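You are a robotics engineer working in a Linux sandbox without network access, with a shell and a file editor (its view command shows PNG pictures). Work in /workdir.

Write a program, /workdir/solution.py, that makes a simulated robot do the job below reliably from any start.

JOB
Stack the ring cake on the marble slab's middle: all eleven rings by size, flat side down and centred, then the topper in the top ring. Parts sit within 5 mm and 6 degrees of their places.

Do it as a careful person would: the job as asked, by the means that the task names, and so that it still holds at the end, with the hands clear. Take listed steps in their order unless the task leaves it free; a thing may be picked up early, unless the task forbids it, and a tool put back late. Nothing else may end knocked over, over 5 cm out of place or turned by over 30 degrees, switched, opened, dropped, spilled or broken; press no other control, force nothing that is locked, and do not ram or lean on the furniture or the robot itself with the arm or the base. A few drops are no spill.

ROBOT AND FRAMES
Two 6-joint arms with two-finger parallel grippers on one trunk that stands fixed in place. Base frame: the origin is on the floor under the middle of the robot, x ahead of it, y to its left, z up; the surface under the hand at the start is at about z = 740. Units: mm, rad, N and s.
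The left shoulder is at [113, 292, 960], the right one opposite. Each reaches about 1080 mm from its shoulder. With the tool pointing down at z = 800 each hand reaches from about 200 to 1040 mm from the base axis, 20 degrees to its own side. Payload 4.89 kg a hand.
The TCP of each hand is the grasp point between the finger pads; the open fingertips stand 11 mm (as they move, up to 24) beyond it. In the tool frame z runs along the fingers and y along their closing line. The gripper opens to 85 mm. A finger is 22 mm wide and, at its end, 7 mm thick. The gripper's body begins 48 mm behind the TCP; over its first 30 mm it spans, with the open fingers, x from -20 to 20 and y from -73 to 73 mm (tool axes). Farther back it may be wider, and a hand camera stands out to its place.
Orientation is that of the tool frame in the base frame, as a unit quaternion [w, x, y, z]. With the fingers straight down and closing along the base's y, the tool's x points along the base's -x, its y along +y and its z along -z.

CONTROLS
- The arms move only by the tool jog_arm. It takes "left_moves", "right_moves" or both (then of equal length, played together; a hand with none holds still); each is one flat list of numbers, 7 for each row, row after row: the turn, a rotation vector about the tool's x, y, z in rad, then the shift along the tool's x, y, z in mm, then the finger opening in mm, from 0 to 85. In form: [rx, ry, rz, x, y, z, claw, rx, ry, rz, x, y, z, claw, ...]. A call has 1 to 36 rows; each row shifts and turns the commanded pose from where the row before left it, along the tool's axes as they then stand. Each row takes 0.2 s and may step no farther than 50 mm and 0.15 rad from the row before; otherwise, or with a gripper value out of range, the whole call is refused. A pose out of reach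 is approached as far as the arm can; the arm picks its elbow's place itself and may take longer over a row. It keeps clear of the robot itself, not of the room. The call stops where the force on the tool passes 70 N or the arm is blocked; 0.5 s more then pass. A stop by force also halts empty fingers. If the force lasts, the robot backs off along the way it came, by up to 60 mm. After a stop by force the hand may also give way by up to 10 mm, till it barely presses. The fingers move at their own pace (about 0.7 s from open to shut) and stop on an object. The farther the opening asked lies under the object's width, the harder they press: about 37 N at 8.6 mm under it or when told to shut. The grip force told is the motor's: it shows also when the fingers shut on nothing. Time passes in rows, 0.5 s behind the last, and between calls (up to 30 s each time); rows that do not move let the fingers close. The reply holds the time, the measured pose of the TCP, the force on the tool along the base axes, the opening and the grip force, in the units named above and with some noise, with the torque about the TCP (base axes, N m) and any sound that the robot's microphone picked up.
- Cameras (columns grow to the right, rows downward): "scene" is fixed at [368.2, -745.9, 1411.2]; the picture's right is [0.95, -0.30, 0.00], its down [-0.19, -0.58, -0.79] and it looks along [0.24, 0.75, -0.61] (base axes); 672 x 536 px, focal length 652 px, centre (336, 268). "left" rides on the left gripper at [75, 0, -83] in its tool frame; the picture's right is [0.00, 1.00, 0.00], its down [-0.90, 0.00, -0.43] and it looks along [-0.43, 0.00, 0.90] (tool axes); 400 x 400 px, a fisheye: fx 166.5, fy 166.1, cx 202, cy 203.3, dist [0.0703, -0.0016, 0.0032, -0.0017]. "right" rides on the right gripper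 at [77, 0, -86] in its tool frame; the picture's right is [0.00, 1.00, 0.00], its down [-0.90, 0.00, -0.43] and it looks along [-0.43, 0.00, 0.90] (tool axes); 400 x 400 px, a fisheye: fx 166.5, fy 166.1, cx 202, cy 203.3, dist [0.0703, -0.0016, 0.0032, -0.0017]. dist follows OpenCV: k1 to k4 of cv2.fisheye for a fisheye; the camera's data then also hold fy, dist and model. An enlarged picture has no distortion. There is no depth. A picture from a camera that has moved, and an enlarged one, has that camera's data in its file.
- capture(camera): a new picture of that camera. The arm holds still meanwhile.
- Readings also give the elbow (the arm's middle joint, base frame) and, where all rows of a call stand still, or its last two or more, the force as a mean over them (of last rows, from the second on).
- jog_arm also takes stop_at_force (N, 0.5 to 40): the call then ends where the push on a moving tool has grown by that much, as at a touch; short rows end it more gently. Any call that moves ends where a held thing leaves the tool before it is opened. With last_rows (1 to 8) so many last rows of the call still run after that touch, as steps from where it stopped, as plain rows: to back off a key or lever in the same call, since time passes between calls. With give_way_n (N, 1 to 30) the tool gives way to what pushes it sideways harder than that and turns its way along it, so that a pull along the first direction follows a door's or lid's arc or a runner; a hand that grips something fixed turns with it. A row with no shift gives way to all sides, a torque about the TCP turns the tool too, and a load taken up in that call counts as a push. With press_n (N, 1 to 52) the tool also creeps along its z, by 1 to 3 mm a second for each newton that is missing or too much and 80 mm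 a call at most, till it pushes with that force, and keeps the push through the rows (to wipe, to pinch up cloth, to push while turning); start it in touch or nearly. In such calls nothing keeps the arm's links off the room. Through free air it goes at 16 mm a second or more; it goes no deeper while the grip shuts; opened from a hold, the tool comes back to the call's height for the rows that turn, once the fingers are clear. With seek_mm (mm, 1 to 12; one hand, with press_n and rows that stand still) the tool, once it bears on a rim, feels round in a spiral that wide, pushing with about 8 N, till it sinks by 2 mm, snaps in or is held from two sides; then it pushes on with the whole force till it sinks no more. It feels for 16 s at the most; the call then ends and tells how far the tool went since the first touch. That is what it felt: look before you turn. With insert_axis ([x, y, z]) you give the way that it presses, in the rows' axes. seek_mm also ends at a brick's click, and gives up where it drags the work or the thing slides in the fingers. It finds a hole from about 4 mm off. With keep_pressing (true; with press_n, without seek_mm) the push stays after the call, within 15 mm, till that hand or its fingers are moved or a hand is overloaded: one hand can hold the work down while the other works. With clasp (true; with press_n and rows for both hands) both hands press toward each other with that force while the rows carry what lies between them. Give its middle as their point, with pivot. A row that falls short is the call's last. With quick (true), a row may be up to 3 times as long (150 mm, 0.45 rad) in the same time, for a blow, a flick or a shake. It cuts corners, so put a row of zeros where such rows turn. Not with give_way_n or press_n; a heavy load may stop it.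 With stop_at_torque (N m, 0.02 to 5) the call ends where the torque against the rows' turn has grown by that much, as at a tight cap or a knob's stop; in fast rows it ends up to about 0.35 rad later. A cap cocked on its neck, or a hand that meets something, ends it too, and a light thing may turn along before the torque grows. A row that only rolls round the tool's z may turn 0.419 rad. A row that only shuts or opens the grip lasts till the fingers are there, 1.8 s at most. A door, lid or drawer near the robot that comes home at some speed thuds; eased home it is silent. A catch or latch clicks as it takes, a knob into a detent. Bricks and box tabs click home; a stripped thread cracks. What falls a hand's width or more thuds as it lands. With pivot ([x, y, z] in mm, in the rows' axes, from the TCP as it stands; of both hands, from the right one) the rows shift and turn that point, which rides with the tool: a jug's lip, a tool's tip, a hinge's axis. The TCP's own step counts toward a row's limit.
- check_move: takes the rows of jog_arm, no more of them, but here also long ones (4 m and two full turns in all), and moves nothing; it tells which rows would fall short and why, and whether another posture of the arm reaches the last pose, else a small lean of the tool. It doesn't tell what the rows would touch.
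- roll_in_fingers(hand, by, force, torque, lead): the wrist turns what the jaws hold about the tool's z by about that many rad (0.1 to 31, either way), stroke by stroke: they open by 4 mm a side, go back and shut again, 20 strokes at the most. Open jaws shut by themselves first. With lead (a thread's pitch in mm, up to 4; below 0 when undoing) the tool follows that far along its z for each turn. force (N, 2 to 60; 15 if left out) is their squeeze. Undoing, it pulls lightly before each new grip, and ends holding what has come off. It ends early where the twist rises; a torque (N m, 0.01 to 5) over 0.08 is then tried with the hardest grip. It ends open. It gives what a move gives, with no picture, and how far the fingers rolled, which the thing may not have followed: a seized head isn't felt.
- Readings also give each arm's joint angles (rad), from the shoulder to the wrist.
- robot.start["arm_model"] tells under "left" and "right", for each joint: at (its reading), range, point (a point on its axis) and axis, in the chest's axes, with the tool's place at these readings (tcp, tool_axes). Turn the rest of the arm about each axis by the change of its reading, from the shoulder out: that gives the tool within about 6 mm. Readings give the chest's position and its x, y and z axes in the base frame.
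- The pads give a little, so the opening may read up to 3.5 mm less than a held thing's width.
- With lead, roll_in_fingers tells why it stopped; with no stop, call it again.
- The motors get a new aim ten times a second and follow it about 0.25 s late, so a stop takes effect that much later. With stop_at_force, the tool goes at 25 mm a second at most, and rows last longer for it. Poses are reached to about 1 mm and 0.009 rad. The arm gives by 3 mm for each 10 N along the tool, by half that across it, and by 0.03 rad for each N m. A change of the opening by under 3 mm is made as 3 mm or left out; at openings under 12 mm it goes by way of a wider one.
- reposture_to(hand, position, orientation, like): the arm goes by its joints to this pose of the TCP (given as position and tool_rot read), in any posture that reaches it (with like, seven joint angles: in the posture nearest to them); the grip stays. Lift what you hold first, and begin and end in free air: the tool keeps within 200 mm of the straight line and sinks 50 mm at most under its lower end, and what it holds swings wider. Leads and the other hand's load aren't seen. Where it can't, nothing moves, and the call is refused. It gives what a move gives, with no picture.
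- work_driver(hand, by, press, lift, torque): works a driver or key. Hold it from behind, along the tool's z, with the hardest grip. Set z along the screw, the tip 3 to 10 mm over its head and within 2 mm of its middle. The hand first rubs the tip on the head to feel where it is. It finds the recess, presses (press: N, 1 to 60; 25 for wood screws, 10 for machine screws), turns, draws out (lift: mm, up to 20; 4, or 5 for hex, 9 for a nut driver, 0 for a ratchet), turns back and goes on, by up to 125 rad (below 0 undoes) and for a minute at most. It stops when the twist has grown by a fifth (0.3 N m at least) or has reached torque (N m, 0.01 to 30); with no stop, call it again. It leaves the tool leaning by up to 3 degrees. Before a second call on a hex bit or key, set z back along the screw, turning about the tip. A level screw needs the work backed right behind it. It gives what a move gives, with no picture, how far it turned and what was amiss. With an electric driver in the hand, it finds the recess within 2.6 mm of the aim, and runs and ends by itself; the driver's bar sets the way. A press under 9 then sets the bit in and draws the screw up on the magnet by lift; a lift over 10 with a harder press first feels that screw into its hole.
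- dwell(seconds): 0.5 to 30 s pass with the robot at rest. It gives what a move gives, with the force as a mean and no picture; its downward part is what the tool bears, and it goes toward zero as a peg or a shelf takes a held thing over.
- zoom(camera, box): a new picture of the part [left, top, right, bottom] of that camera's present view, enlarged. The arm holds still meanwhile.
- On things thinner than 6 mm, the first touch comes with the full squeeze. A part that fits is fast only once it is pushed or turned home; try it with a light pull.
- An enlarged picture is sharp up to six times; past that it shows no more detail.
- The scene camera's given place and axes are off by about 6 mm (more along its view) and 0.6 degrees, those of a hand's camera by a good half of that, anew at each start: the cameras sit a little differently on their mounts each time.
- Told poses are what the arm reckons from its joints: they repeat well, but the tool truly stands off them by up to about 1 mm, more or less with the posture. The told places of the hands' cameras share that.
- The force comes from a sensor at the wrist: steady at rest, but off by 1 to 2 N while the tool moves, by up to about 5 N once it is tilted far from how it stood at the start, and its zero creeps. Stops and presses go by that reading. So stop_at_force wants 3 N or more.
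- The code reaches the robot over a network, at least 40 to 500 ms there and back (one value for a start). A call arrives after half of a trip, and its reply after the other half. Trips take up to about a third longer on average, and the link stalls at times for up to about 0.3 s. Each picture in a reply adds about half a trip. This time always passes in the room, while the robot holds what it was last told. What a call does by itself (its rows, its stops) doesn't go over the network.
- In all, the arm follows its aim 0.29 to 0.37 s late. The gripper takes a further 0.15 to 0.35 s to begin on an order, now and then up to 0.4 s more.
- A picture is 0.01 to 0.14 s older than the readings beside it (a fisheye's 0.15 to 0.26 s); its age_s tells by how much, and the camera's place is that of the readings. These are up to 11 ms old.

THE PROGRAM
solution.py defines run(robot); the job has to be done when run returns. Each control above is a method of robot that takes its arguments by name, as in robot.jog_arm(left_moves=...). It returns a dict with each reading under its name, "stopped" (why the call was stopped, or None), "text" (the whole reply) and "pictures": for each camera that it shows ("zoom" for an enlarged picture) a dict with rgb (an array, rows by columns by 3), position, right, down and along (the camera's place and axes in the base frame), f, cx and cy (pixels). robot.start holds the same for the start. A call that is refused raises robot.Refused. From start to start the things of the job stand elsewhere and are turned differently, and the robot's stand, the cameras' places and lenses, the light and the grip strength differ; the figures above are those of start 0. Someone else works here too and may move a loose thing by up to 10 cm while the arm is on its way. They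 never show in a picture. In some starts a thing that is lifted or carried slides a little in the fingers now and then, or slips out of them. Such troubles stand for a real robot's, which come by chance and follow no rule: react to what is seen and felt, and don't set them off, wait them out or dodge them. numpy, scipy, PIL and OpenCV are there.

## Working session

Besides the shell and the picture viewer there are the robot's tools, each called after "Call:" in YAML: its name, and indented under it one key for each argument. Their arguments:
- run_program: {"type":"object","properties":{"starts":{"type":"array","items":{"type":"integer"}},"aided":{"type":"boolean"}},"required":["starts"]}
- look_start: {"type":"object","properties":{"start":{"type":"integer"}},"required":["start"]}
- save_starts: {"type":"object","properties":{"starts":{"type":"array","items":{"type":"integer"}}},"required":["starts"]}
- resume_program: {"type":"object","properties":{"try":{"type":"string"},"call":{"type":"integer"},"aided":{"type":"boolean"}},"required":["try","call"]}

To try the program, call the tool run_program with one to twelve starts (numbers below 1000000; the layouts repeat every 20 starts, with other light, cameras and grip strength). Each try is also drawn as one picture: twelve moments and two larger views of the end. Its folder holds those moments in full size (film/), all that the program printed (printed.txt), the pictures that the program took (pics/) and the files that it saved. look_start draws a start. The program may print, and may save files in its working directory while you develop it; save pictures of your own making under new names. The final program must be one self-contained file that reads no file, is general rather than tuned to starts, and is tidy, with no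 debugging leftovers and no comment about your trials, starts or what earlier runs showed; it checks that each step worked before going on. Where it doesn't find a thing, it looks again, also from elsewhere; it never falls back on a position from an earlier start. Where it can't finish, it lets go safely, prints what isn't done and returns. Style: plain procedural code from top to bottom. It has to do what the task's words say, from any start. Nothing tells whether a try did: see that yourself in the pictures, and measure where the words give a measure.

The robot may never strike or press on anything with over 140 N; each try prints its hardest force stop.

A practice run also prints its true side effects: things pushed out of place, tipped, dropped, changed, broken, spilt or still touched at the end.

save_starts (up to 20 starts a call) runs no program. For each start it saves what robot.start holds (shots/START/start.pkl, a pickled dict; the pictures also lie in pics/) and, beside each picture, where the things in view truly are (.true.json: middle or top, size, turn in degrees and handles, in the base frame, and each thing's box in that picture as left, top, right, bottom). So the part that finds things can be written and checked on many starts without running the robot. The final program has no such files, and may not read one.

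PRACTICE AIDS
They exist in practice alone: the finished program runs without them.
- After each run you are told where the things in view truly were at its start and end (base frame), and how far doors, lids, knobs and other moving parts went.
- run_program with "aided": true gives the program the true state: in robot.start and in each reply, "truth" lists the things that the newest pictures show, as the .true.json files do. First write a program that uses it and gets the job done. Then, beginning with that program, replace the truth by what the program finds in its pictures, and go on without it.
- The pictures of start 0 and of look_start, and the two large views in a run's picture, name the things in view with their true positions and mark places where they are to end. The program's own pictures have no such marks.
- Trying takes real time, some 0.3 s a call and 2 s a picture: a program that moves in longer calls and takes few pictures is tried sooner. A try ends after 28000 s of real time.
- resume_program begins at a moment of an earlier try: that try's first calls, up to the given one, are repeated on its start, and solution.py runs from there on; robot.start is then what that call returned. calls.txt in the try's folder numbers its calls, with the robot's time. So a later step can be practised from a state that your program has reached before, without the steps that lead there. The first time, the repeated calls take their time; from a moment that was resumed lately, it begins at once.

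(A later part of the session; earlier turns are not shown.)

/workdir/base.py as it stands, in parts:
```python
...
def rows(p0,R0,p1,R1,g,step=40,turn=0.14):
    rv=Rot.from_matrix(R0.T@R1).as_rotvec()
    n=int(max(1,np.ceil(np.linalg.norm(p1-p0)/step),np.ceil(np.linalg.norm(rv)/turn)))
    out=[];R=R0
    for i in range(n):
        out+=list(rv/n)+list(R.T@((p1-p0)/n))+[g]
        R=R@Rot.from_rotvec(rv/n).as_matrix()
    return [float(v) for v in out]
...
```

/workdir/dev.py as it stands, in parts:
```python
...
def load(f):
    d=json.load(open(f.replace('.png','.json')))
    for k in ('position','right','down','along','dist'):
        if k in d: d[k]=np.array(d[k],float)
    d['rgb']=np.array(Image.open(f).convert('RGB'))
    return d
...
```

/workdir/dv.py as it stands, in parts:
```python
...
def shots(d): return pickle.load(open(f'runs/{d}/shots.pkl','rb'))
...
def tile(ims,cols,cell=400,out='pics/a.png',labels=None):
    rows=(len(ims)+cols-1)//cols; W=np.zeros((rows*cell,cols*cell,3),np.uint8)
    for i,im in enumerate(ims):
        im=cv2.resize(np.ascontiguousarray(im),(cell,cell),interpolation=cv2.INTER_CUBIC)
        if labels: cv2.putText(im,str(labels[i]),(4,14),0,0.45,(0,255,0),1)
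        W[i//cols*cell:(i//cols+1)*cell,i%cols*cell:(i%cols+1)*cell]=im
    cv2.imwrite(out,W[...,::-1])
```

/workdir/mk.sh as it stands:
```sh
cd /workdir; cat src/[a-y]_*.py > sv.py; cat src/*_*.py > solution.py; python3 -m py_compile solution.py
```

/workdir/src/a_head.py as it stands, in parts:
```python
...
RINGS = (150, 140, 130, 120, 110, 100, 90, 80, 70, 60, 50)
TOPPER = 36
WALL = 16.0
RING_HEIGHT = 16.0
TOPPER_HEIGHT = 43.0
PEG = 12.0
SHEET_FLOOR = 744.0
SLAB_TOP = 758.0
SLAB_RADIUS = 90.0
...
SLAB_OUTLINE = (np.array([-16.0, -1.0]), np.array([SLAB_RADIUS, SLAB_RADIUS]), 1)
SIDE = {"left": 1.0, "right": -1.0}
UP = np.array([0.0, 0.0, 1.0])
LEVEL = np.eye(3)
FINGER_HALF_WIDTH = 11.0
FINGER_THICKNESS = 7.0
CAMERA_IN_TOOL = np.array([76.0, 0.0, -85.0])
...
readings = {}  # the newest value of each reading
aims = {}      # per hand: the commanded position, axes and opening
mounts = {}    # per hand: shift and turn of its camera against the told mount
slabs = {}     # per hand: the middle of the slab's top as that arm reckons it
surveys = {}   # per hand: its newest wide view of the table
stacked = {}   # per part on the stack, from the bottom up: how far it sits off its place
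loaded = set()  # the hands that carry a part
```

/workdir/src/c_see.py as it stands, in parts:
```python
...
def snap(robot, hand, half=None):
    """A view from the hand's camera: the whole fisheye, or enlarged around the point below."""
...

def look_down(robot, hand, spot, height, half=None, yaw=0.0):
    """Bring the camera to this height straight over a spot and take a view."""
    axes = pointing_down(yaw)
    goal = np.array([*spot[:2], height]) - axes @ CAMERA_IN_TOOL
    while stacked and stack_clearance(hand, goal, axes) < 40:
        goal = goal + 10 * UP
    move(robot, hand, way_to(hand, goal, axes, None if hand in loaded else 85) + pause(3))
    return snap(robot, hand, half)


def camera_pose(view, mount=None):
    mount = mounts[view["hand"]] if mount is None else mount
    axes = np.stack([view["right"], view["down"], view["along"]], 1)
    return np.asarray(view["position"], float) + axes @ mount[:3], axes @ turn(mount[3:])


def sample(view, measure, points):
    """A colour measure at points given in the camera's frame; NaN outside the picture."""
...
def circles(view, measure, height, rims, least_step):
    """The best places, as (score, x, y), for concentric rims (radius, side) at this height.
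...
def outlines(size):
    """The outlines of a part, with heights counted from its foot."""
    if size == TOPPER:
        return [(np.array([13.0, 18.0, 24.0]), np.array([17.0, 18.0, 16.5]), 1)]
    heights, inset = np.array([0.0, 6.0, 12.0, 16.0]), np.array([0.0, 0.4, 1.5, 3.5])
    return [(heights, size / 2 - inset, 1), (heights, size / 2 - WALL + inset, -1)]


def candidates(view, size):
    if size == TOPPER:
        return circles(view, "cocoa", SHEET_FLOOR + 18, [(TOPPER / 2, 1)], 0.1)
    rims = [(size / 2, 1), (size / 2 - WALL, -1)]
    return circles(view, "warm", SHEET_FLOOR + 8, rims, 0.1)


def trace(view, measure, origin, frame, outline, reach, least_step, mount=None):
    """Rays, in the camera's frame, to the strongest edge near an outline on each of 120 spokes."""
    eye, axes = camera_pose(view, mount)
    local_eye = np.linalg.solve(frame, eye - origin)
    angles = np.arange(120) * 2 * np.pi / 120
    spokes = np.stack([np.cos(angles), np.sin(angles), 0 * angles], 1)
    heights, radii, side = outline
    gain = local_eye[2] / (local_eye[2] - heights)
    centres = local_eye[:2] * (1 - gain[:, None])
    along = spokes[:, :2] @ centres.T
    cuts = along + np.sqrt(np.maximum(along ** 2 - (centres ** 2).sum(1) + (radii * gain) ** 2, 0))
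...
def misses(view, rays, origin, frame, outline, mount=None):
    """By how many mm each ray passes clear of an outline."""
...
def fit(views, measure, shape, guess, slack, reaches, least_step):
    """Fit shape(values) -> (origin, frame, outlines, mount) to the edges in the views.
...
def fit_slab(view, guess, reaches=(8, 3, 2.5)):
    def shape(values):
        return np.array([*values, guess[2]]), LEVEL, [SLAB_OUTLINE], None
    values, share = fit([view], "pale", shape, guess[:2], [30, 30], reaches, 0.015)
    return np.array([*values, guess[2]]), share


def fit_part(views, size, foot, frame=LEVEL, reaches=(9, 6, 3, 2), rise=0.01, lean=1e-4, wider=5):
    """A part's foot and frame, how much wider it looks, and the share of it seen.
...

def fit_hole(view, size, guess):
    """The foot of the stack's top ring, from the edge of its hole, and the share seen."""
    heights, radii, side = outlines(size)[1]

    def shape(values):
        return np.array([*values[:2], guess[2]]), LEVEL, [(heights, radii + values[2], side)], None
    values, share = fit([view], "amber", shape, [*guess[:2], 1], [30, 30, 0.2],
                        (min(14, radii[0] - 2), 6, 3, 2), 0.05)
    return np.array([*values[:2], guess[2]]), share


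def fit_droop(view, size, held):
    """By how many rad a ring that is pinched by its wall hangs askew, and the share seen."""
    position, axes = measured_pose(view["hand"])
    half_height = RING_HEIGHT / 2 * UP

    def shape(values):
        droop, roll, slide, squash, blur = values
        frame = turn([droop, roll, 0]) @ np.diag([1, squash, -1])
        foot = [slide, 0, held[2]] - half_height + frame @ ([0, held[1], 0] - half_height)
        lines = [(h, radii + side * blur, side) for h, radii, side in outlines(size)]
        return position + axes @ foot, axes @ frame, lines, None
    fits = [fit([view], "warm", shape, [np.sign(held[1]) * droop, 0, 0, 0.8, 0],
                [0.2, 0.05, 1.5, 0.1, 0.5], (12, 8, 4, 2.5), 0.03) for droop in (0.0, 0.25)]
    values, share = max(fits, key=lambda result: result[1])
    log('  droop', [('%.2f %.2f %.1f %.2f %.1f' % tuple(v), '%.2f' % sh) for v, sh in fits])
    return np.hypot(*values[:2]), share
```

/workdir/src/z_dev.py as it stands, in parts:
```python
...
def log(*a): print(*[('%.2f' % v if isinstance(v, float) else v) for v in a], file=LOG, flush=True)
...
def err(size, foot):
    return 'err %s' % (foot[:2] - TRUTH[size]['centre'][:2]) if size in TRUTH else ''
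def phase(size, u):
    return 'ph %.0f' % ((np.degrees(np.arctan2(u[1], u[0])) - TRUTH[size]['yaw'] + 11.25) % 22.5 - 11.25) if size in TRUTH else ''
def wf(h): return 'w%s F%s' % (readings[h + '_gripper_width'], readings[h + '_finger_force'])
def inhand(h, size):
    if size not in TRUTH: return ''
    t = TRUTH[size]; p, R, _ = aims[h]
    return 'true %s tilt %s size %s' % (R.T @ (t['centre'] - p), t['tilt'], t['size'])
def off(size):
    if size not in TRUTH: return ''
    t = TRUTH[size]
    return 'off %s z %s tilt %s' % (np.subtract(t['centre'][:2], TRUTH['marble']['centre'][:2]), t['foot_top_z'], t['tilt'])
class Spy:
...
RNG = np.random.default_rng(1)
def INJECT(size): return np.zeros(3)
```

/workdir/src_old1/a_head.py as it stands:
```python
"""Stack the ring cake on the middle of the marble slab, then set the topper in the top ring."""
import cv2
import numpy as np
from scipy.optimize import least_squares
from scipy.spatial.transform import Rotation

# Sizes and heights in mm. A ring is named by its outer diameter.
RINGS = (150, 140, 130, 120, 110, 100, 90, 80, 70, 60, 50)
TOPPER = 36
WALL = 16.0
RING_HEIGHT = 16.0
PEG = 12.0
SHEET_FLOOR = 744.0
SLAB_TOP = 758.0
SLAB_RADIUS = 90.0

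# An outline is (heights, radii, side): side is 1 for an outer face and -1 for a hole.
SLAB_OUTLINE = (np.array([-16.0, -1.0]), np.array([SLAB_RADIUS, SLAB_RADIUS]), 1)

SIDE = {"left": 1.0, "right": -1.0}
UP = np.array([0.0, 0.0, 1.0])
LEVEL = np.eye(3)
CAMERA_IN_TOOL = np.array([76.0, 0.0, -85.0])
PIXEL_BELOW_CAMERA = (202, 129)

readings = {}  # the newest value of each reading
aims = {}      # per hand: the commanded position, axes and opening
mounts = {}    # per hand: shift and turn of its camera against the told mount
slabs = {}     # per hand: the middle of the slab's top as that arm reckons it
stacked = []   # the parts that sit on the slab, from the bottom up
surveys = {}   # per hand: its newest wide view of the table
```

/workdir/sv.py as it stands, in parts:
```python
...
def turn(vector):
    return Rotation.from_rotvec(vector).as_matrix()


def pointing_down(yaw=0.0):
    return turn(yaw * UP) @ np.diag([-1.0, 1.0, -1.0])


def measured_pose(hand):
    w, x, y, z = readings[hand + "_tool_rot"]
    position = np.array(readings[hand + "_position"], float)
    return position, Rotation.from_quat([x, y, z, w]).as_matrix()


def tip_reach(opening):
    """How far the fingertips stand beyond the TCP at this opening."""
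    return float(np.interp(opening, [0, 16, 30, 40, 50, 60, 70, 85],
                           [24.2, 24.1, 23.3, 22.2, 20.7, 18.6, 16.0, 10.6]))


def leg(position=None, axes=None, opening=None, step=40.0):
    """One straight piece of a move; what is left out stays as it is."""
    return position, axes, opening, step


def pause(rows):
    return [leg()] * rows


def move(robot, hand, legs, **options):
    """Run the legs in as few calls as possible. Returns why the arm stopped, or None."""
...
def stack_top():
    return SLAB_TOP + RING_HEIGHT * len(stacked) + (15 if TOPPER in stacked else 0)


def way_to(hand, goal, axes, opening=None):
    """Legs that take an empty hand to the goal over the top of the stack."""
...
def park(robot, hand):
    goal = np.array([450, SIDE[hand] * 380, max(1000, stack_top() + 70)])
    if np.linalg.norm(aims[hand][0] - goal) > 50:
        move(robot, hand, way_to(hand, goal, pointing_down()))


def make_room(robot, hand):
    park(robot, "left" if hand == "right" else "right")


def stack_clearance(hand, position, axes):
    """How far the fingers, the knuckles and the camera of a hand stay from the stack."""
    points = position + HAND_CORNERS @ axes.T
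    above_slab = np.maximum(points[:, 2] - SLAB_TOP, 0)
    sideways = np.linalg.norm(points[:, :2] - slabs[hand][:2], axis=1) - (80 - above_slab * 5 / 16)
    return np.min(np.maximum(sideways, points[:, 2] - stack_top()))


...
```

View /workdir/pics/a.png

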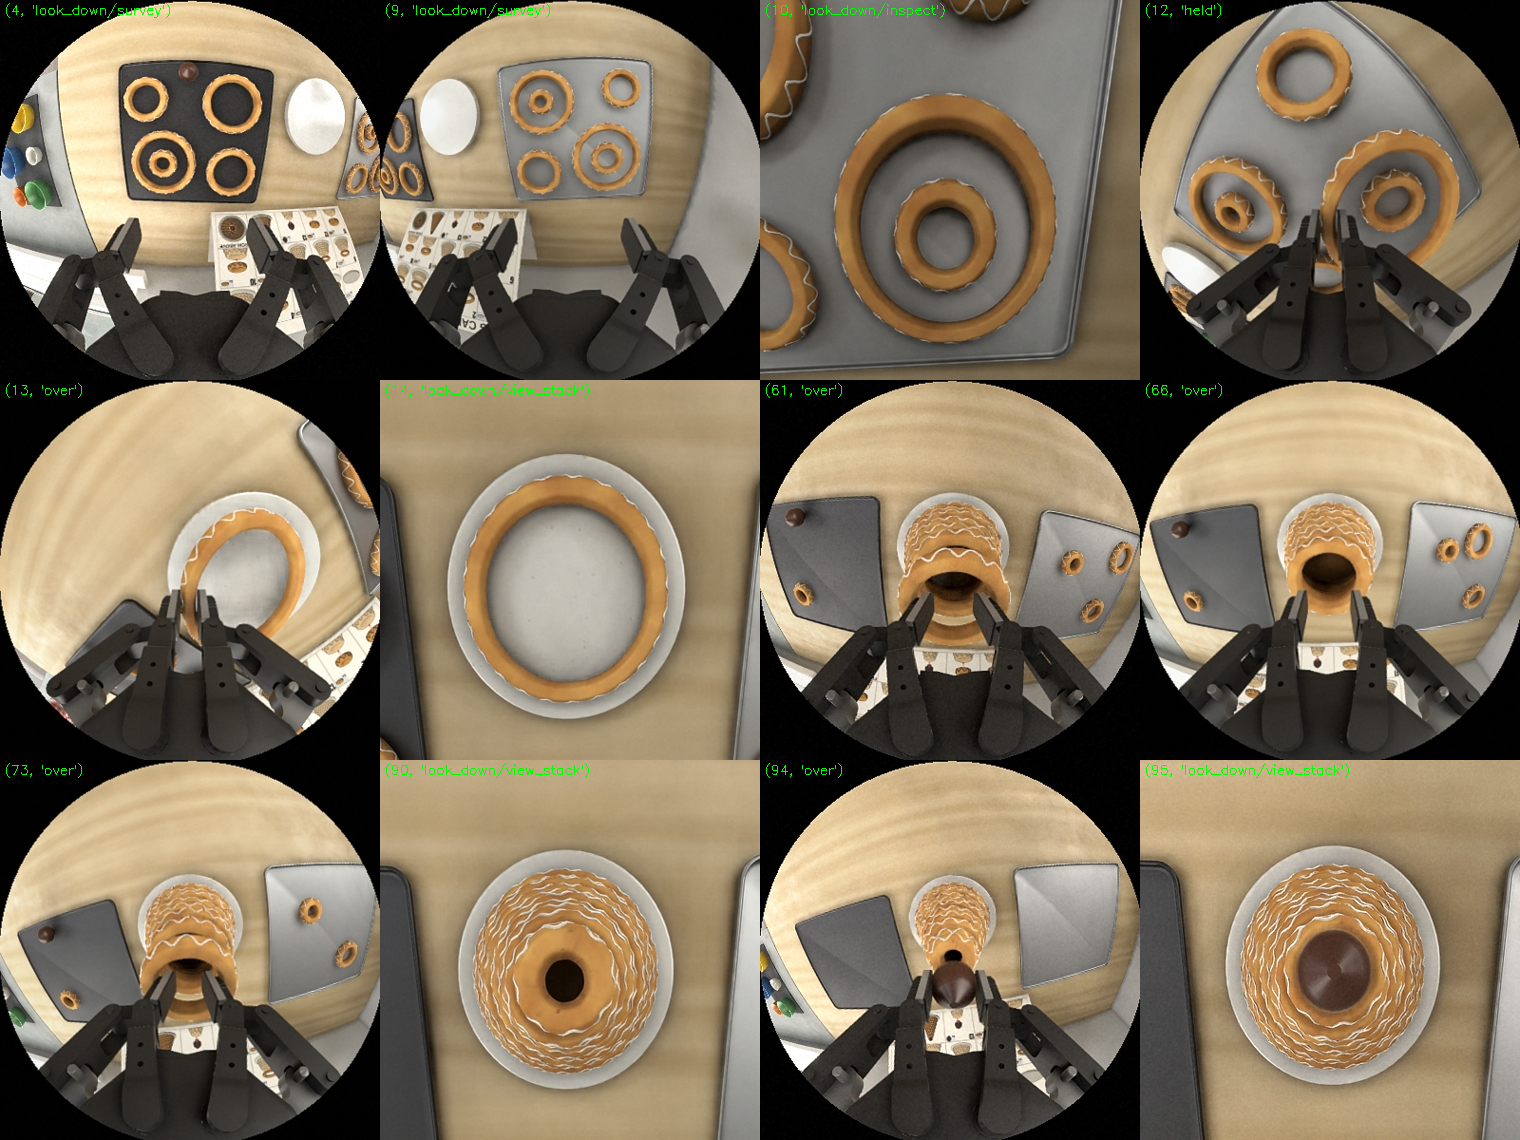

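View /workdir/start0/pics/000_scene.png

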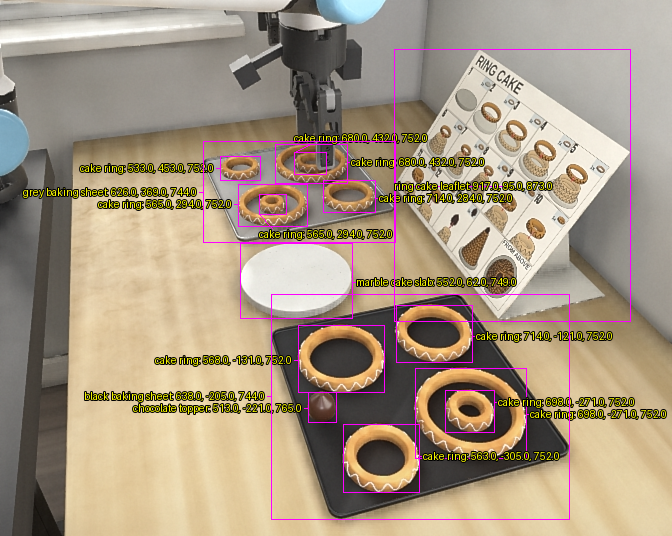

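```bash
cd /workdir; rm -rf src_old2; cp -r src src_old2
python3 - <<'E'
import re
p='src/c_see.py'; s=open(p).read()
a=s.index('def look_down'); b=s.index('def camera_pose')
s=s[:a]+'''def look_at(robot, hand, spot, distance, half=None, yaw=0.0, lean=0.0):
    """View a spot from this far: from straight above, or leaning to the hand's own side."""
    tip = turn([-SIDE[hand] * lean, 0, 0])
    axes = tip @ pointing_down(yaw)
    goal = spot + distance * tip @ UP - axes @ CAMERA_IN_TOOL
    while stacked and stack_clearance(hand, goal, axes) < 40:
        goal = goal + 10 * tip @ UP
    move(robot, hand, way_to(hand, goal, axes, None if hand in loaded else 85) + pause(3))
    return snap(robot, hand, half)


'''+s[b:]
a=s.index('def candidates'); b=s.index('def trace')
s=s[:a]+'''def candidates(view, size):
    """Where a view may show the foot of this part, on a sheet or on top of other things."""
    if size == TOPPER:
        measure, middle, rims = "cocoa", 18, [(TOPPER / 2, 1)]
    else:
        measure, middle, rims = "warm", 8, [(size / 2, 1), (size / 2 - WALL, -1)]
    found = [(score, np.array([x, y, height]))
             for height in SHEET_FLOOR + np.array([0, 12, 24, 40])
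             for score, x, y in circles(view, measure, height + middle, rims, 0.1)]
    spots = []
    for score, spot in sorted(found, key=lambda item: -item[0]):
        if score > 0.15 and all(np.linalg.norm((spot - other)[:2]) > 15 for other in spots):
            spots.append(spot)
    return spots


'''+s[b:]
a=s.index('def fit_hole'); b=s.index('def fit_droop')
s=s[:a]+'''def fit_hole(views, size, foot, frame=LEVEL, reaches=(14, 6, 3, 2), rise=0.01, lean=1e-4):
    """The foot and frame of a ring on the stack, from the edge of its hole, and the share seen."""
    heights, radii, side = outlines(size)[1]

    def shape(values):
        lines = [(heights, radii + 1 + values[5], side)]
        return foot + values[:3], turn([*values[3:5], 0]) @ frame, lines, None
    values, share = fit(views, "amber", shape, np.zeros(6), [30, 30, rise, lean, lean, 0.2],
                        np.minimum(reaches, radii[0] - 2), 0.05)
    return *shape(values)[:2], share


def lobe_angle(view, size, foot, frame):
    """A ring's wall has eight faint lobes. Returns the angle of one in the ring's frame."""
    eye, axes = camera_pose(view)
    local_eye, wave = frame.T @ (eye - foot), 0
    for outline in outlines(size):
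        rays = trace(view, "amber", foot, frame, outline, 3, 0.03)
        bulge = outline[2] * misses(view, rays, foot, frame, outline)
        rays = rays @ axes.T @ frame
        x, y, _ = (local_eye - rays * local_eye[2] / rays[:, 2:]).T
        phases = np.outer(np.arctan2(y, x), [0, 1, 2, 3, 4, 8])
        terms = np.hstack([np.cos(phases), np.sin(phases)])
        weights = np.ones(len(rays))
        for _ in range(4):
            parts = np.linalg.lstsq(terms * weights[:, None], bulge * weights, rcond=1e-3)[0]
            weights = 1 / np.hypot(1, (bulge - terms @ parts) / 0.25)
        wave += parts[5] + 1j * parts[11]
    return np.angle(wave) / 8


'''+s[b:]
s=s.replace('''    return np.hypot(*values[:2]), share
''','''    return values[:2], share
''').replace('''"""By how many rad a ring that is pinched by its wall hangs askew, and the share seen."""''','''"""How a pinched ring hangs askew, in rad about the tool's x and y, and the share seen."""''')
open(p,'w').write(s)
E
cat > src/d_job.py <<'E'

# ---------------------------------------------------------------- finding things

def find_slab(robot, hand):
    """Look for the slab from several places. Returns the middle of its top, or None."""
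    for x, y in ((600, 0), (750, 0), (450, 0), (600, 200), (600, -200)):
        view = look_at(robot, hand, np.array([x, y, stack_top()]), 220 if stacked else 320)
        score, x, y = circles(view, "pale", SLAB_TOP, [(SLAB_RADIUS, 1)], 0.05)[0]
        log('  find_slab', score, x, y)
        if score > 0.42:
            return np.array([x, y, SLAB_TOP])
    return None


def calibrate(robot, hand):
    """Find the slab, and from three views of its edge how the camera sits on the hand."""
    make_room(robot, hand)
    for _ in range(3):
        middle = find_slab(robot, hand)
        if middle is None:
            continue
        views = [look_at(robot, hand, middle, distance, half, yaw)
                 for distance, half, yaw in ((200, 95, 1.3), (320, 75, 0.0), (200, 95, -1.3))]

        def shape(values):
            return np.array([*values[6:], SLAB_TOP]), LEVEL, [SLAB_OUTLINE], values[:6]
        values, share = fit(views, "pale", shape, [0] * 6 + [*middle[:2]],
                            [8] * 3 + [0.012] * 3 + [30] * 2, (25, 10, 4, 2.5), 0.015)
        log(hand, 'calib', values[:3], 1000 * values[3:6], 'share', share, err('marble', values[6:]))
        if share > 0.85:
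            mounts[hand], slabs[hand] = values[:6], np.array([*values[6:], SLAB_TOP])
            return True
    return False


def view_stack(robot, hand):
    """Look straight down on the slab and note anew where it is. Returns the view, or None."""
    middle = slabs[hand]
    for _ in range(3):
        view = look_at(robot, hand, middle, 370 + (stack_top() - SLAB_TOP) / 4, 55)
        seen, share = fit_slab(view, middle)
        log('  view_stack', seen - slabs[hand], share, err('marble', seen))
        if share > 0.4 and np.linalg.norm(seen - middle) < 8:
            shift = seen - slabs[hand]
            for each in SIDE if np.linalg.norm(shift) > 4 else [hand]:
                slabs[each] = slabs[each] + shift
            return view
        middle = find_slab(robot, hand)
        if middle is None:
            return None
    return None


def seat_for(hand, size):
    """Where the foot of the next part belongs."""
    seat = slabs[hand] + RING_HEIGHT * len(stacked) * UP
    return seat + stacked[RINGS[-1]] - PEG * UP if size == TOPPER else seat


def tilt_of(frame):
    return np.arccos(min(frame[2, 2], 1.0))


def hand_for(spot):
    return "left" if spot[1] > slabs["left"][1] else "right"


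def sightings(view, size):
    """Where a wide view seems to show this part, the likeliest place first."""
    found = []
    for spot in candidates(view, size)[:5]:
        foot, frame, _, share = fit_part([view], size, spot, rise=6, lean=0.1, wider=0.2)
        if size == TOPPER:
            found.append((1, spot))
        elif share > 0.3 and foot[2] > SHEET_FLOOR - 14:
            found.append((share - max(0, SHEET_FLOOR - foot[2]) / 40, foot))
    return [foot for _, foot in sorted(found, key=lambda item: -item[0])]


def survey(robot, hand, spot):
    make_room(robot, hand)
    surveys[hand] = look_at(robot, hand, np.array([*spot[:2], SLAB_TOP]), 320)


def inspect(robot, size, spot):
    """Measure a loose part in two views. Returns the upright view, its foot and frame, or None."""
    hand = hand_for(spot)
    make_room(robot, hand)
    views = [look_at(robot, hand, spot, 216, 80, lean=lean) for lean in (0.0, 0.4)]
    fits = []
    for guess in [spot] + candidates(views[0], size)[:2]:
        lean = 1e-4 if size == TOPPER else 0.2
        foot, frame, _, _ = fit_part(views[:1], size, guess, rise=10, lean=lean, wider=0.2)
        fits.append(fit_part(views, size, foot, frame, rise=20, lean=lean))
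    foot, frame, wider, share = max(fits, key=lambda result: result[3] - abs(result[2]) / 20)
    log('  inspect', size, hand, foot, 'tilt %.1f wider %.1f share %.2f' % (np.degrees(tilt_of(frame)), wider, share), err3(size, foot, frame))
    if share < 0.5 or abs(wider) > 3.5:
        return None
    if tilt_of(frame) < 0.03 and abs(foot[2] - SHEET_FLOOR) < 2:
        foot, frame, _, _ = fit_part(views[:1], size, np.array([*foot[:2], SHEET_FLOOR]))
    return views[0], foot, frame


def inspect_seat(robot, hand, size):
    """Measure a part on top of the stack. Returns the upright view, its foot and frame, or None."""
    view = view_stack(robot, hand)
    if view is None:
        return None
    seat = seat_for(hand, size)
    views = [view, look_at(robot, hand, seat, 260, 70, lean=0.45)]
    if size == TOPPER:
        foot, _, _, _ = fit_part(views[:1], size, seat)
        foot, frame, _, share = fit_part(views, size, foot, rise=10)
    else:
        foot, _, _ = fit_hole(views[:1], size, seat)
        log('  flat', foot - seat)
        foot, frame, share = fit_hole(views, size, foot, rise=10, lean=0.2)
    log('  seat', foot - seat, 'tilt %.1f share %.2f' % (np.degrees(tilt_of(frame)), share), off(size))
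    return (view, foot, frame) if share > 0.6 else None


def locate(robot, size, last_seen):
    """Find a loose part: where it was seen last, then by looking around anew."""
    spots = [spot for view in surveys.values() for spot in sightings(view, size)[:1]]
    for spot in spots if last_seen is None else [last_seen]:
        found = inspect(robot, size, spot)
        if found:
            return found
    hands = sorted(SIDE, key=lambda hand: last_seen is None or hand != hand_for(last_seen))
    for ahead, aside in ((0, 170), (40, 300), (-150, 150), (120, 100), (100, 420)):
        for hand in hands:
            survey(robot, hand, slabs[hand][:2] + (ahead, SIDE[hand] * aside))
            for spot in sightings(surveys[hand], size)[:2]:
                found = inspect(robot, size, spot)
                if found:
                    return found
    return None


# ---------------------------------------------------------------- gripping

def grips_for(size):
    """The grips for a part, the gentlest first. The last one has a finger outside the part.

    A grip gives how far from the part's axis the TCP goes and three openings: clear of the
    part, nearly touching it, and holding it.
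    """
    if size == TOPPER:
        return [dict(kind="around", offset=0.0, clear=50.0, near=44.0, tight=34.0)]
    around = dict(kind="around", offset=0.0, clear=size + 14.0, near=size + 6.0, tight=0.8 * size + 5)
    if size < 70:
        return [around]
    hole = np.sqrt((size / 2 - WALL) ** 2 - FINGER_HALF_WIDTH ** 2)
    span, wall = 2 * (hole - FINGER_THICKNESS), size / 2 - hole
    spread = dict(kind="spread", offset=0.0, clear=span - 13, near=span - 4, tight=span + 8)
    pinch = dict(kind="pinch", offset=hole + wall / 2, clear=wall + 9, near=wall + 3,
                 tight=12.0 if size > 100 else 12.5)
    if spread["tight"] > 85:
        return [pinch]
    return [spread] * 6 + [pinch if size > 70 else around]


def axes_along(direction):
    """Fingers down and closing along this direction, with the camera on the robot's side."""
    return pointing_down(np.arctan2(direction[1], direction[0]) % np.pi - np.pi / 2)


def free_direction(view, size, foot, frame, grip, tried):
    """The untried direction from the part's axis in which fingers and hand have the most room.

    A pinch holds best on a lobe of the wall or midway between two.
    """
    hand, offset, opening = view["hand"], grip["offset"], grip["clear"]
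    angles = np.radians(np.arange(0, 360, 5))
    if grip["kind"] == "pinch":
        angles = lobe_angle(view, size, foot, frame) + np.radians(np.arange(0, 360, 22.5) - 1)
    outward = np.stack([np.cos(angles), np.sin(angles), 0 * angles], 1)
    across = np.cross(UP, outward)
    depth, side = (grid.ravel() for grid in np.meshgrid(np.arange(0, 27, 2), np.arange(-18, 19, 3)))
    weight = np.tile(np.where((depth < 17) & (np.abs(side) < 14), 1.0, 0.3), 2)
    if grip["kind"] == "spread":
        depth = depth / 2
    along = np.concatenate([offset + opening / 2 + depth, offset - opening / 2 - depth])
    points = along[:, None] * outward[:, None] + np.tile(side, 2)[:, None] * across[:, None]
    eye, axes = camera_pose(view)
    clutter = 0
    for measure, scale in (("warm", 0.1), ("light", 1.0)):
        seen = sample(view, measure, (foot + points @ frame.T - eye) @ axes)
        clutter += np.nan_to_num(np.minimum(np.abs(seen - np.nanmedian(seen)) / scale, 1), nan=0.3)
    cost = clutter @ weight / weight.sum()
    cost += 0.02 * SIDE[hand] * outward[:, 1] if offset else 0.05 * np.abs(outward[:, 0])
    for direction in tried:
        if offset:
            cost += 0.2 * (outward @ direction < 0.5) + 0.1 * (outward @ direction > np.cos(0.13))
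        else:
            cost += np.abs(outward @ direction) > np.cos(0.13)
    if stacked:
        cost += [3 * (stack_clearance(hand, foot + frame @ (offset * direction + 20 * UP),
                                      frame @ axes_along(direction)) < 12) for direction in outward]
    return outward[cost.argmin()]


def let_go(robot, hand, grip, position):
    """Lower the hand gently toward this position, open it and draw it up."""
    up = -aims[hand][1][:, 2]
    st = move(robot, hand, [leg(position + 7 * up, step=5), leg(position, step=2), leg()], stop_at_force=5)
    log('  down', st, aims[hand][0] - position, readings[hand + '_ft_force'], wf(hand))
    move(robot, hand, [leg(opening=grip["clear"]), leg(), leg(aims[hand][0] + 50 * up, step=12)])
    loaded.discard(hand)


def settle(robot, hand):
    """Wait until the fingers press steadily."""
    for _ in range(8):
        before = readings[hand + "_gripper_width"]
        readings.update(robot.dwell(seconds=1.0))
        log('  settle', wf(hand))
        if (abs(readings[hand + "_gripper_width"] - before) < 0.5
                and readings[hand + "_finger_force"] > 0.6):
            return


def pick(robot, hand, size, foot, frame, grip, outward):
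    """Take a part up. Returns where its foot then lies in the tool's frame, or None."""
    axes, up = frame @ axes_along(outward), frame @ UP
    spot = foot + grip["offset"] * frame @ outward
    clear, near, tight = grip["clear"], grip["near"], grip["tight"]

    def tips_at(height, opening):
        return spot + (height + tip_reach(opening)) * up

    height = TOPPER_HEIGHT if size == TOPPER else RING_HEIGHT
    if move(robot, hand, way_to(hand, tips_at(height + 12, clear), axes, clear) + pause(3)):
        return None
    lies_low = foot[2] < SHEET_FLOOR + 3 and tilt_of(frame) < 0.05
    seen, _, wider, share = fit_part([snap(robot, hand, tag='last')], size, foot, frame, (6, 3, 2))
    log('  last', grip['kind'], 'dir %.0f' % np.degrees(np.arctan2(outward[1], outward[0])), phase(size, outward), seen - foot, 'wider %.1f share %.2f' % (wider, share), err(size, seen))
    if lies_low and (share < 0.3 or np.linalg.norm(seen - foot) > 4):
        return None
    move(robot, hand, [leg(tips_at(height + 3, clear))])
    level = 11.0 if size == TOPPER else -5.0 if lies_low else 0.5
    touched = move(robot, hand, [leg(tips_at(level, clear), step=2), leg()], stop_at_force=4)
    reached = (aims[hand][0] - tips_at(0, clear)) @ up
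    log('  floor', touched is not None, reached)
    if touched and reached > max(level, 0) + 3:
        return None
    floor = reached if touched and lies_low else 0.0
    level = reached + 0.4 if touched else max(level, 0.4)
    position = tips_at(level, min(near, tight))
    legs = [leg(tips_at(level, min(clear, tight))), leg(opening=near)]
    if grip["kind"] == "spread":
        legs += [leg(position), leg()]
    legs += [leg(opening=tight)]
    if grip["kind"] == "around":
        move(robot, hand, legs)
        settle(robot, hand)
        legs = []
    stopped = move(robot, hand, legs + [leg(position + 4 * up), leg(position + LIFT * up, step=10)] + pause(3))
    log('  lifted', stopped, wf(hand))
    return None if stopped else axes.T @ (foot + floor * up - position)


def is_held(view, size, grip, held):
    """Whether the part hangs in the fingers as it should."""
    hand = view["hand"]
    if grip["kind"] == "pinch":
        return (readings[hand + "_finger_force"] > 1
                and np.linalg.norm(fit_droop(view, size, held)[0]) < 0.14)
    position, axes = measured_pose(hand)
    foot = position + axes @ held
    seen, frame, _, share = fit_part([view], size, foot, axes @ pointing_down(), (4, 3, 2), 2, 0.05, 1)
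    log('  is_held', axes.T @ (seen - foot), 'share', share)
    return share > 0.35 or grip["kind"] == "around" and readings[hand + "_finger_force"] > 0.6


# ---------------------------------------------------------------- stacking

def carry(robot, hand, size, grip, held):
    """Bring a held part over its seat. Returns the hand's position that seats it, or None."""
    for _ in range(3):
        position, axes, _ = aims[hand]
        axes = axes_along(axes[:, 1])
        if grip["kind"] == "pinch":
            axes = axes @ turn([-np.sign(held[1]) * 0.045, 0, 0])
        goal = seat_for(hand, size) - axes @ (held * (1, 0, 1)) - axes_along(axes[:, 1])[:, 1] * held[1] + INJECT(size)
        above = goal + 30 * UP
        back = (position - above) * (1, 1, 0)
        beside = above + back * min(1, (SLAB_RADIUS + size / 2) / max(np.linalg.norm(back), 1))
        clear = max(position[2], SHEET_FLOOR + 45 + held[2])
        CARRYING(grip)
        stopped = move(robot, hand, [leg([*position[:2], clear], axes, step=15),
                                     leg([*beside[:2], max(clear, above[2])], step=25),
                                     leg(above, step=20)] + pause(3))
        view = snap(robot, hand, tag='over')
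        log('  over', stopped, wf(hand), inhand(hand, size), off(size))
        if stopped or grip["kind"] == "pinch" and readings[hand + "_finger_force"] < 0.6:
            return None
        if grip["kind"] == "pinch": fit_droop(view, size, held)
        seen, share = fit_slab(view, slabs[hand], (5, 3, 2.5))
        log('  slab check', seen - slabs[hand], share)
        if share > 0.2 and np.linalg.norm(seen - slabs[hand]) < 4:
            return goal
        if view_stack(robot, hand) is None:
            return None
    return None


def nudge(robot, hand, size, foot, seat):
    """Slide the top ring onto its seat with the pad of one finger."""
    grip = grips_for(size)[-1]
    opening = grip["clear"]
    foot = np.array([*foot[:2], seat[2]])
    outward = (foot - seat) / np.linalg.norm(foot - seat)
    level = (4 + tip_reach(opening)) * UP
    start = foot + grip["offset"] * outward + level
    end = seat + (0.99 * size - opening) / 2 * outward + level
    move(robot, hand, way_to(hand, start + 20 * UP, axes_along(outward), opening) + pause(1))
    if not move(robot, hand, [leg(start, step=4)], stop_at_force=4):
        move(robot, hand, [leg(end, step=2), leg(), leg(end + 3 * outward)])
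    log('  nudged', readings['stopped'], readings[hand + '_ft_force'])
    move(robot, hand, [leg(aims[hand][0] + 40 * UP, step=12)])


def transfer(robot, size, found, grip, tried):
    """Take a part from where it was found to its seat. Returns whether it left its place."""
    view, foot, frame = found
    hand = view["hand"]
    tried.append(free_direction(view, size, foot, frame, grip, tried))
    held = pick(robot, hand, size, foot, frame, grip, tried[-1])
    if held is None:
        move(robot, hand, [leg(opening=grip["clear"])])
        return False
    loaded.add(hand)
    view = snap(robot, hand, tag='held')
    log('  held', inhand(hand, size), 'expected', held)
    if not is_held(view, size, grip, held):
        log('  PUT BACK')
        let_go(robot, hand, grip, aims[hand][0] + (LIFT - 1.5) * aims[hand][1][:, 2])
        return False
    goal = carry(robot, hand, size, grip, held)
    if goal is None:
        log('  LOST')
        move(robot, hand, [leg(opening=grip["clear"])])
        loaded.discard(hand)
    else:
        let_go(robot, hand, grip, goal + 1.5 * UP)
    return True


def add_part(robot, size):
    """Put one part on the stack, trying again whenever a step fails. Returns whether it sits."""
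    grips, tried, last_seen, hand, nudges = grips_for(size), [], None, None, 0
    for _ in range(16):
        found = inspect_seat(robot, hand, size) if hand else None
        if found:
            _, foot, frame = found
            seat = seat_for(hand, size)
            miss = np.linalg.norm((foot - seat)[:2])
            lies_flat = tilt_of(frame) < 0.07 and abs(foot[2] - seat[2]) < 4
            if lies_flat and miss < (2.5 if nudges < 4 and size != TOPPER else 4):
                stacked[size] = (foot - seat) * (1, 1, 0)
                return True
            if lies_flat and size != TOPPER and miss < 20:
                nudge(robot, hand, size, foot, seat)
                nudges += 1
                continue
        else:
            found = locate(robot, size, last_seen)
            if not found:
                return False
        last_seen = found[1]
        moved = transfer(robot, size, found, grips[len(tried) % len(grips)], tried)
        hand = found[0]["hand"] if moved or last_seen[2] > SLAB_TOP - 3 else None
        if moved:
            tried.clear()
    return False


def run(robot):
    readings.update(robot.start)
    for hand in SIDE:
        aims[hand] = (*measured_pose(hand), 85.0)
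        mounts[hand] = np.zeros(6)
    for hand in ("right", "left"):
        if not calibrate(robot, hand):
            return
        survey(robot, hand, slabs[hand][:2] + (40, SIDE[hand] * 290))
    for size in RINGS + (TOPPER,):
        log('==', size)
        if not add_part(robot, size):
            log('GAVE UP', size)
            break
    for hand in SIDE:
        park(robot, hand)
E
sed -i 's/^PIXEL_BELOW_CAMERA.*/&\nLIFT = 35.0/' src/a_head.py
cat >> src/z_dev.py <<'E'
def err3(size, foot, frame):
    if size not in TRUTH: return ''
    t = TRUTH[size]; h = TOPPER_HEIGHT if size == TOPPER else RING_HEIGHT
    return 'err %s tt %s' % (foot + frame @ UP * h / 2 - t['centre'], t['tilt'])
DROP = dict(p=0.0, grip=None)
def CARRYING(grip):
    if RNG.random() < DROP['p']: DROP['grip'] = grip
def spy_jog(self, **kw):
    grip, DROP['grip'] = DROP['grip'], None
    if grip:
        key = [k for k in kw if k.endswith('_moves')][0]; rows = np.array(kw[key]).reshape(-1, 7)
        k = RNG.integers(0, len(rows) - 4); log('  INJECTED drop at row', k, 'of', len(rows))
        rows[k:k + 4, 6] = grip['near']; kw[key] = [float(v) for v in rows.ravel()]
    return self.robot.jog_arm(**kw)
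Spy.jog_arm = spy_jog
E
sh mk.sh; python3 - <<'E'
import pickle
S=pickle.load(open('/workdir/runs/033_start3/shots.pkl','rb'))
print(S[-1]['truth'][50]); print(S[-1]['truth'][36]); print(S[12]['truth'][150])
E
grep -n "droop\|held\|over" runs/033_start5/log.txt | head -30
```

```text
{'name': 'cake ring', 'centre': [621.0, 24.0, 926.0], 'size': [50.0, 50.0, 16.0], 'yaw': 133.0, 'tilt': 0, 'foot_top_z': [918.0, 934.0]}
{'name': 'chocolate topper', 'centre': [620.0, 24.0, 943.0], 'size': [36.0, 36.0, 43.0], 'yaw': 89.0, 'tilt': 0, 'foot_top_z': [922.0, 965.0]}
{'name': 'cake ring', 'centre': [734.0, 392.0, 785.0], 'size': [150.0, 150.0, 16.0], 'yaw': 94.0, 'tilt': 2, 'foot_top_z': [775.0, 796.0]}
10:  held true [  0.8 -66.2  18.6] tilt 1 size [150.0, 150.0, 16.0] expected [ -0.  -66.5  24.5]
17:  held true [  1.  -65.9  21.7] tilt 4 size [150.0, 150.0, 16.0] expected [  0.  -66.5  24.5]
24:  held true [ -0.4 -66.4  21.9] tilt 5 size [150.0, 150.0, 16.0] expected [  0.  -66.5  24.5]
25:  droop [('-0.11 0.06 1.4 0.89 -0.7', '0.56'), ('-0.12 0.04 1.1 0.91 -0.7', '0.48')]
26:  over None w12.7 F5.2 true [  1.3 -66.3  32.5] tilt 12 size [150.0, 150.0, 16.0] off [-1. -1.] z [755.0, 805.0] tilt 12
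28:  down stopped in row 10 (left hand): the held thing left the tool; the commanded pose is now the measured one [ 0.8 -0.8 -0.8] [0.2, 0.1, 0.2] w19.2 F1.8
36:  held true [  1.2 -61.3  17.5] tilt 1 size [140.0, 140.0, 16.0] expected [ -0.  -61.4  24.5]
43:  held true [ -0.2 -61.9  19.4] tilt 4 size [140.0, 140.0, 16.0] expected [  0.  -61.4  24.5]
50:  held true [  0.5 -60.1  20.5] tilt 4 size [140.0, 140.0, 16.0] expected [ -0.  -61.4  24.5]
51:  droop [('0.06 0.05 0.8 0.78 0.1', '0.52'), ('0.06 0.05 0.8 0.78 0.1', '0.51')]
52:  over None w12.7 F3.0 true [ -0.2 -59.4  32.5] tilt 12 size [140.0, 140.0, 16.0] off [3. 1.] z [771.0, 822.0] tilt 12
54:  down stopped in row 7 (right hand): the held thing left the tool; the commanded pose is now the measured one [1.2 0.8 6.2] [0.2, 0.1, 0.6] w11.7 F0.5
65:  held true [-0.7 56.4 18.6] tilt 1 size [130.0, 130.0, 16.0] expected [-0.  56.4 24.5]
72:  held true [ 1.3 56.  18.7] tilt 2 size [130.0, 130.0, 16.0] expected [-0.  56.4 24.5]
73:  droop [('0.04 0.04 2.1 0.84 -0.3', '0.57'), ('0.05 0.02 2.0 0.85 -0.2', '0.59')]
74:  over None w13.3 F5.9 true [ 0.4 56.  19.5] tilt 2 size [130.0, 130.0, 16.0] off [-1.  0.] z [815.0, 836.0] tilt 2
96:  held true [ 0.5  0.2 10.2] tilt 0 size [120.0, 120.0, 16.0] expected [-0.  -0.  17.1]
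97:  is_held [ 0.1 -0.3 -0.6] share 0.70
98:  over None w79.6 F0.0 true [ 1.4 -0.  10.1] tilt 0 size [120.0, 120.0, 16.0] off [0. 0.] z [835.0, 852.0] tilt 0
109:  held true [-0.   0.9 12.6] tilt 0 size [110.0, 110.0, 16.0] expected [-0.  -0.  19.7]
110:  is_held [-0.7  0.8  0.7] share 0.65
111:  over None w68.4 F0.0 true [-0.5  0.5 13.7] tilt 0 size [110.0, 110.0, 16.0] off [2. 0.] z [850.0, 867.0] tilt 0
128:  held true [ 0.   0.6 14.9] tilt 0 size [100.0, 100.0, 16.0] expected [-0.   0.  21.6]
129:  is_held [ 0.4 -0.5 -0.5] share 0.71
130:  over None w59.3 F0.1 true [ 0.6 -0.2 14.6] tilt 0 size [100.0, 100.0, 16.0] off [-1.  0.] z [867.0, 883.0] tilt 0
141:  held true [ 0.1  0.2 15. ] tilt 1 size [90.0, 90.0, 16.0] expected [-0.   0.  23.1]
142:  is_held [ 1.2  1.1 -0.6] share 0.64
143:  over None w48.9 F0.1 true [ 0.  -1.2 15.1] tilt 1 size [90.0, 90.0, 16.0] off [0. 0.] z [883.0, 900.0] tilt 1
160:  held true [-0.4 -0.9 15.9] tilt 0 size [80.0, 80.0, 16.0] expected [-0. -0. 24.]
161:  is_held [ 1.4 -0.7 -1.3] share 0.67
```

Call:
run_program:
  starts: [2,5,6]
  aided: true

```text
start 2: the program ran to its end; ended at 481 s after 244 calls; force stops 0; side effects: none; picture: runs/036_start2/film.png
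truly, at the start (base frame, mm): marble cake slab middle [599.0, -29.0, 749.0], turned -95.0 degrees; cake ring middle [742.0, 319.0, 752.0], turned 90.0 degrees; cake ring middle [748.0, -371.0, 752.0], turned 130.0 degrees; cake ring middle [619.0, 188.0, 752.0], turned 170.0 degrees; cake ring middle [618.0, -231.0, 752.0], turned -150.0 degrees; cake ring middle [764.0, -221.0, 752.0], turned -110.0 degrees; cake ring middle [767.0, 169.0, 752.0], turned -70.0 degrees; cake ring middle [613.0, -405.0, 752.0], turned -30.0 degrees; cake ring middle [597.0, 366.0, 752.0], turned -110.0 degrees; cake ring middle [742.0, 319.0, 752.0], turned 50.0 degrees; cake ring middle [748.0, -371.0, 752.0], turned 90.0 degrees; cake ring middle [619.0, 188.0, 752.0], turned 130.0 degrees; chocolate topper middle [563.0, -321.0, 765.0], turned 90.0 degrees; grey baking sheet middle [684.0, 258.0, 744.0], turned -90.0 degrees; black baking sheet middle [688.0, -305.0, 744.0], turned -90.0 degrees
truly, at the end (base frame, mm): marble cake slab middle [599.0, -29.0, 749.0], turned -95.0 degrees; cake ring middle [589.0, -21.0, 766.0], turned 83.0 degrees; cake ring middle [606.0, -30.0, 782.0], turned 104.0 degrees; cake ring middle [619.0, 188.0, 752.0], turned 170.0 degrees; cake ring middle [618.0, -231.0, 752.0], turned -150.0 degrees; cake ring middle [764.0, -221.0, 752.0], turned -110.0 degrees; cake ring middle [767.0, 169.0, 752.0], turned -70.0 degrees; cake ring middle [613.0, -405.0, 752.0], turned -30.0 degrees; cake ring middle [597.0, 366.0, 752.0], turned -110.0 degrees; cake ring middle [742.0, 319.0, 752.0], turned 50.0 degrees; cake ring middle [748.0, -371.0, 752.0], turned 90.0 degrees; cake ring middle [619.0, 188.0, 752.0], turned 130.0 degrees; chocolate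 topper middle [563.0, -321.0, 765.0], turned 90.0 degrees; black baking sheet middle [688.0, -305.0, 744.0], turned -90.0 degrees; grey baking sheet middle [684.0, 258.0, 744.0], turned -90.0 degrees

start 5: the program ran to its end; ended at 658 s after 330 calls; force stops 0; side effects: cake ring1 broken; picture: runs/036_start5/film.png
truly, at the start (base frame, mm): marble cake slab middle [592.0, -10.0, 749.0], turned -90.0 degrees; cake ring middle [746.0, 325.0, 752.0], turned 90.0 degrees; cake ring middle [743.0, -375.0, 752.0], turned 128.0 degrees; cake ring middle [622.0, 195.0, 752.0], turned 170.0 degrees; cake ring middle [619.0, -230.0, 752.0], turned -152.0 degrees; cake ring middle [765.0, -226.0, 752.0], turned -112.0 degrees; cake ring middle [770.0, 175.0, 752.0], turned -70.0 degrees; cake ring middle [607.0, -404.0, 752.0], turned -32.0 degrees; cake ring middle [600.0, 355.0, 752.0], turned 10.0 degrees; cake ring middle [746.0, 325.0, 752.0], turned 50.0 degrees; cake ring middle [743.0, -375.0, 752.0], turned 88.0 degrees; cake ring middle [622.0, 195.0, 752.0], turned 130.0 degrees; chocolate topper middle [560.0, -318.0, 765.0], turned 88.0 degrees; grey baking sheet middle [688.0, 265.0, 744.0], turned -90.0 degrees; black baking sheet middle [686.0, -307.0, 744.0], turned -92.0 degrees
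truly, at the end (base frame, mm): marble cake slab middle [592.0, -10.0, 749.0], turned -90.0 degrees; cake ring middle [611.0, -14.0, 766.0], turned 76.0 degrees; cake ring middle [603.0, -28.0, 780.0], turned 113.0 degrees; cake ring middle [597.0, -39.0, 790.0], turned 169.0 degrees; cake ring middle [619.0, -230.0, 752.0], turned -152.0 degrees; cake ring middle [765.0, -226.0, 752.0], turned -112.0 degrees; cake ring middle [770.0, 175.0, 752.0], turned -70.0 degrees; cake ring middle [607.0, -404.0, 752.0], turned -32.0 degrees; cake ring middle [600.0, 355.0, 752.0], turned 10.0 degrees; cake ring middle [746.0, 325.0, 752.0], turned 50.0 degrees; cake ring middle [743.0, -375.0, 752.0], turned 88.0 degrees; cake ring middle [622.0, 195.0, 752.0], turned 130.0 degrees; chocolate topper middle [560.0, -318.0, 765.0], turned 88.0 degrees; black baking sheet middle [686.0, -307.0, 744.0], turned -92.0 degrees; grey baking sheet middle [688.0, 265.0, 744.0], turned -90.0 degrees

start 6: the program ran to its end; ended at 470 s after 223 calls; force stops 0; side effects: none; picture: runs/036_start6/film.png
truly, at the start (base frame, mm): marble cake slab middle [751.0, -24.0, 749.0], turned -80.0 degrees; cake ring middle [845.0, 339.0, 752.0], turned 88.0 degrees; cake ring middle [848.0, -371.0, 752.0], turned 130.0 degrees; cake ring middle [718.0, 213.0, 752.0], turned 168.0 degrees; cake ring middle [718.0, -231.0, 752.0], turned -150.0 degrees; cake ring middle [864.0, -221.0, 752.0], turned -110.0 degrees; cake ring middle [883.0, 178.0, 752.0], turned -24.0 degrees; cake ring middle [713.0, -405.0, 752.0], turned -30.0 degrees; cake ring middle [677.0, 380.0, 752.0], turned -59.0 degrees; cake ring middle [845.0, 339.0, 752.0], turned 48.0 degrees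; cake ring middle [848.0, -371.0, 752.0], turned 90.0 degrees; cake ring middle [718.0, 213.0, 752.0], turned 128.0 degrees; chocolate topper middle [663.0, -321.0, 765.0], turned 90.0 degrees; grey baking sheet middle [786.0, 281.0, 744.0], turned -92.0 degrees; black baking sheet middle [788.0, -305.0, 744.0], turned -90.0 degrees
truly, at the end (base frame, mm): marble cake slab middle [751.0, -24.0, 749.0], turned -81.0 degrees; cake ring middle [759.0, -20.0, 765.0], turned 85.0 degrees; cake ring middle [752.0, -10.0, 781.0], turned 123.0 degrees; cake ring middle [718.0, 213.0, 752.0], turned 168.0 degrees; cake ring middle [718.0, -231.0, 752.0], turned -150.0 degrees; cake ring middle [864.0, -221.0, 752.0], turned -110.0 degrees; cake ring middle [883.0, 178.0, 752.0], turned -24.0 degrees; cake ring middle [713.0, -405.0, 752.0], turned -30.0 degrees; cake ring middle [677.0, 380.0, 752.0], turned -59.0 degrees; cake ring middle [845.0, 339.0, 752.0], turned 48.0 degrees; cake ring middle [848.0, -371.0, 752.0], turned 90.0 degrees; cake ring middle [718.0, 213.0, 752.0], turned 128.0 degrees; chocolate topper middle [663.0, -321.0, 765.0], turned 90.0 degrees; black baking sheet middle [788.0, -305.0, 744.0], turned -90.0 degrees; grey baking sheet middle [786.0, 281.0, 744.0], turned -92.0 degrees
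```

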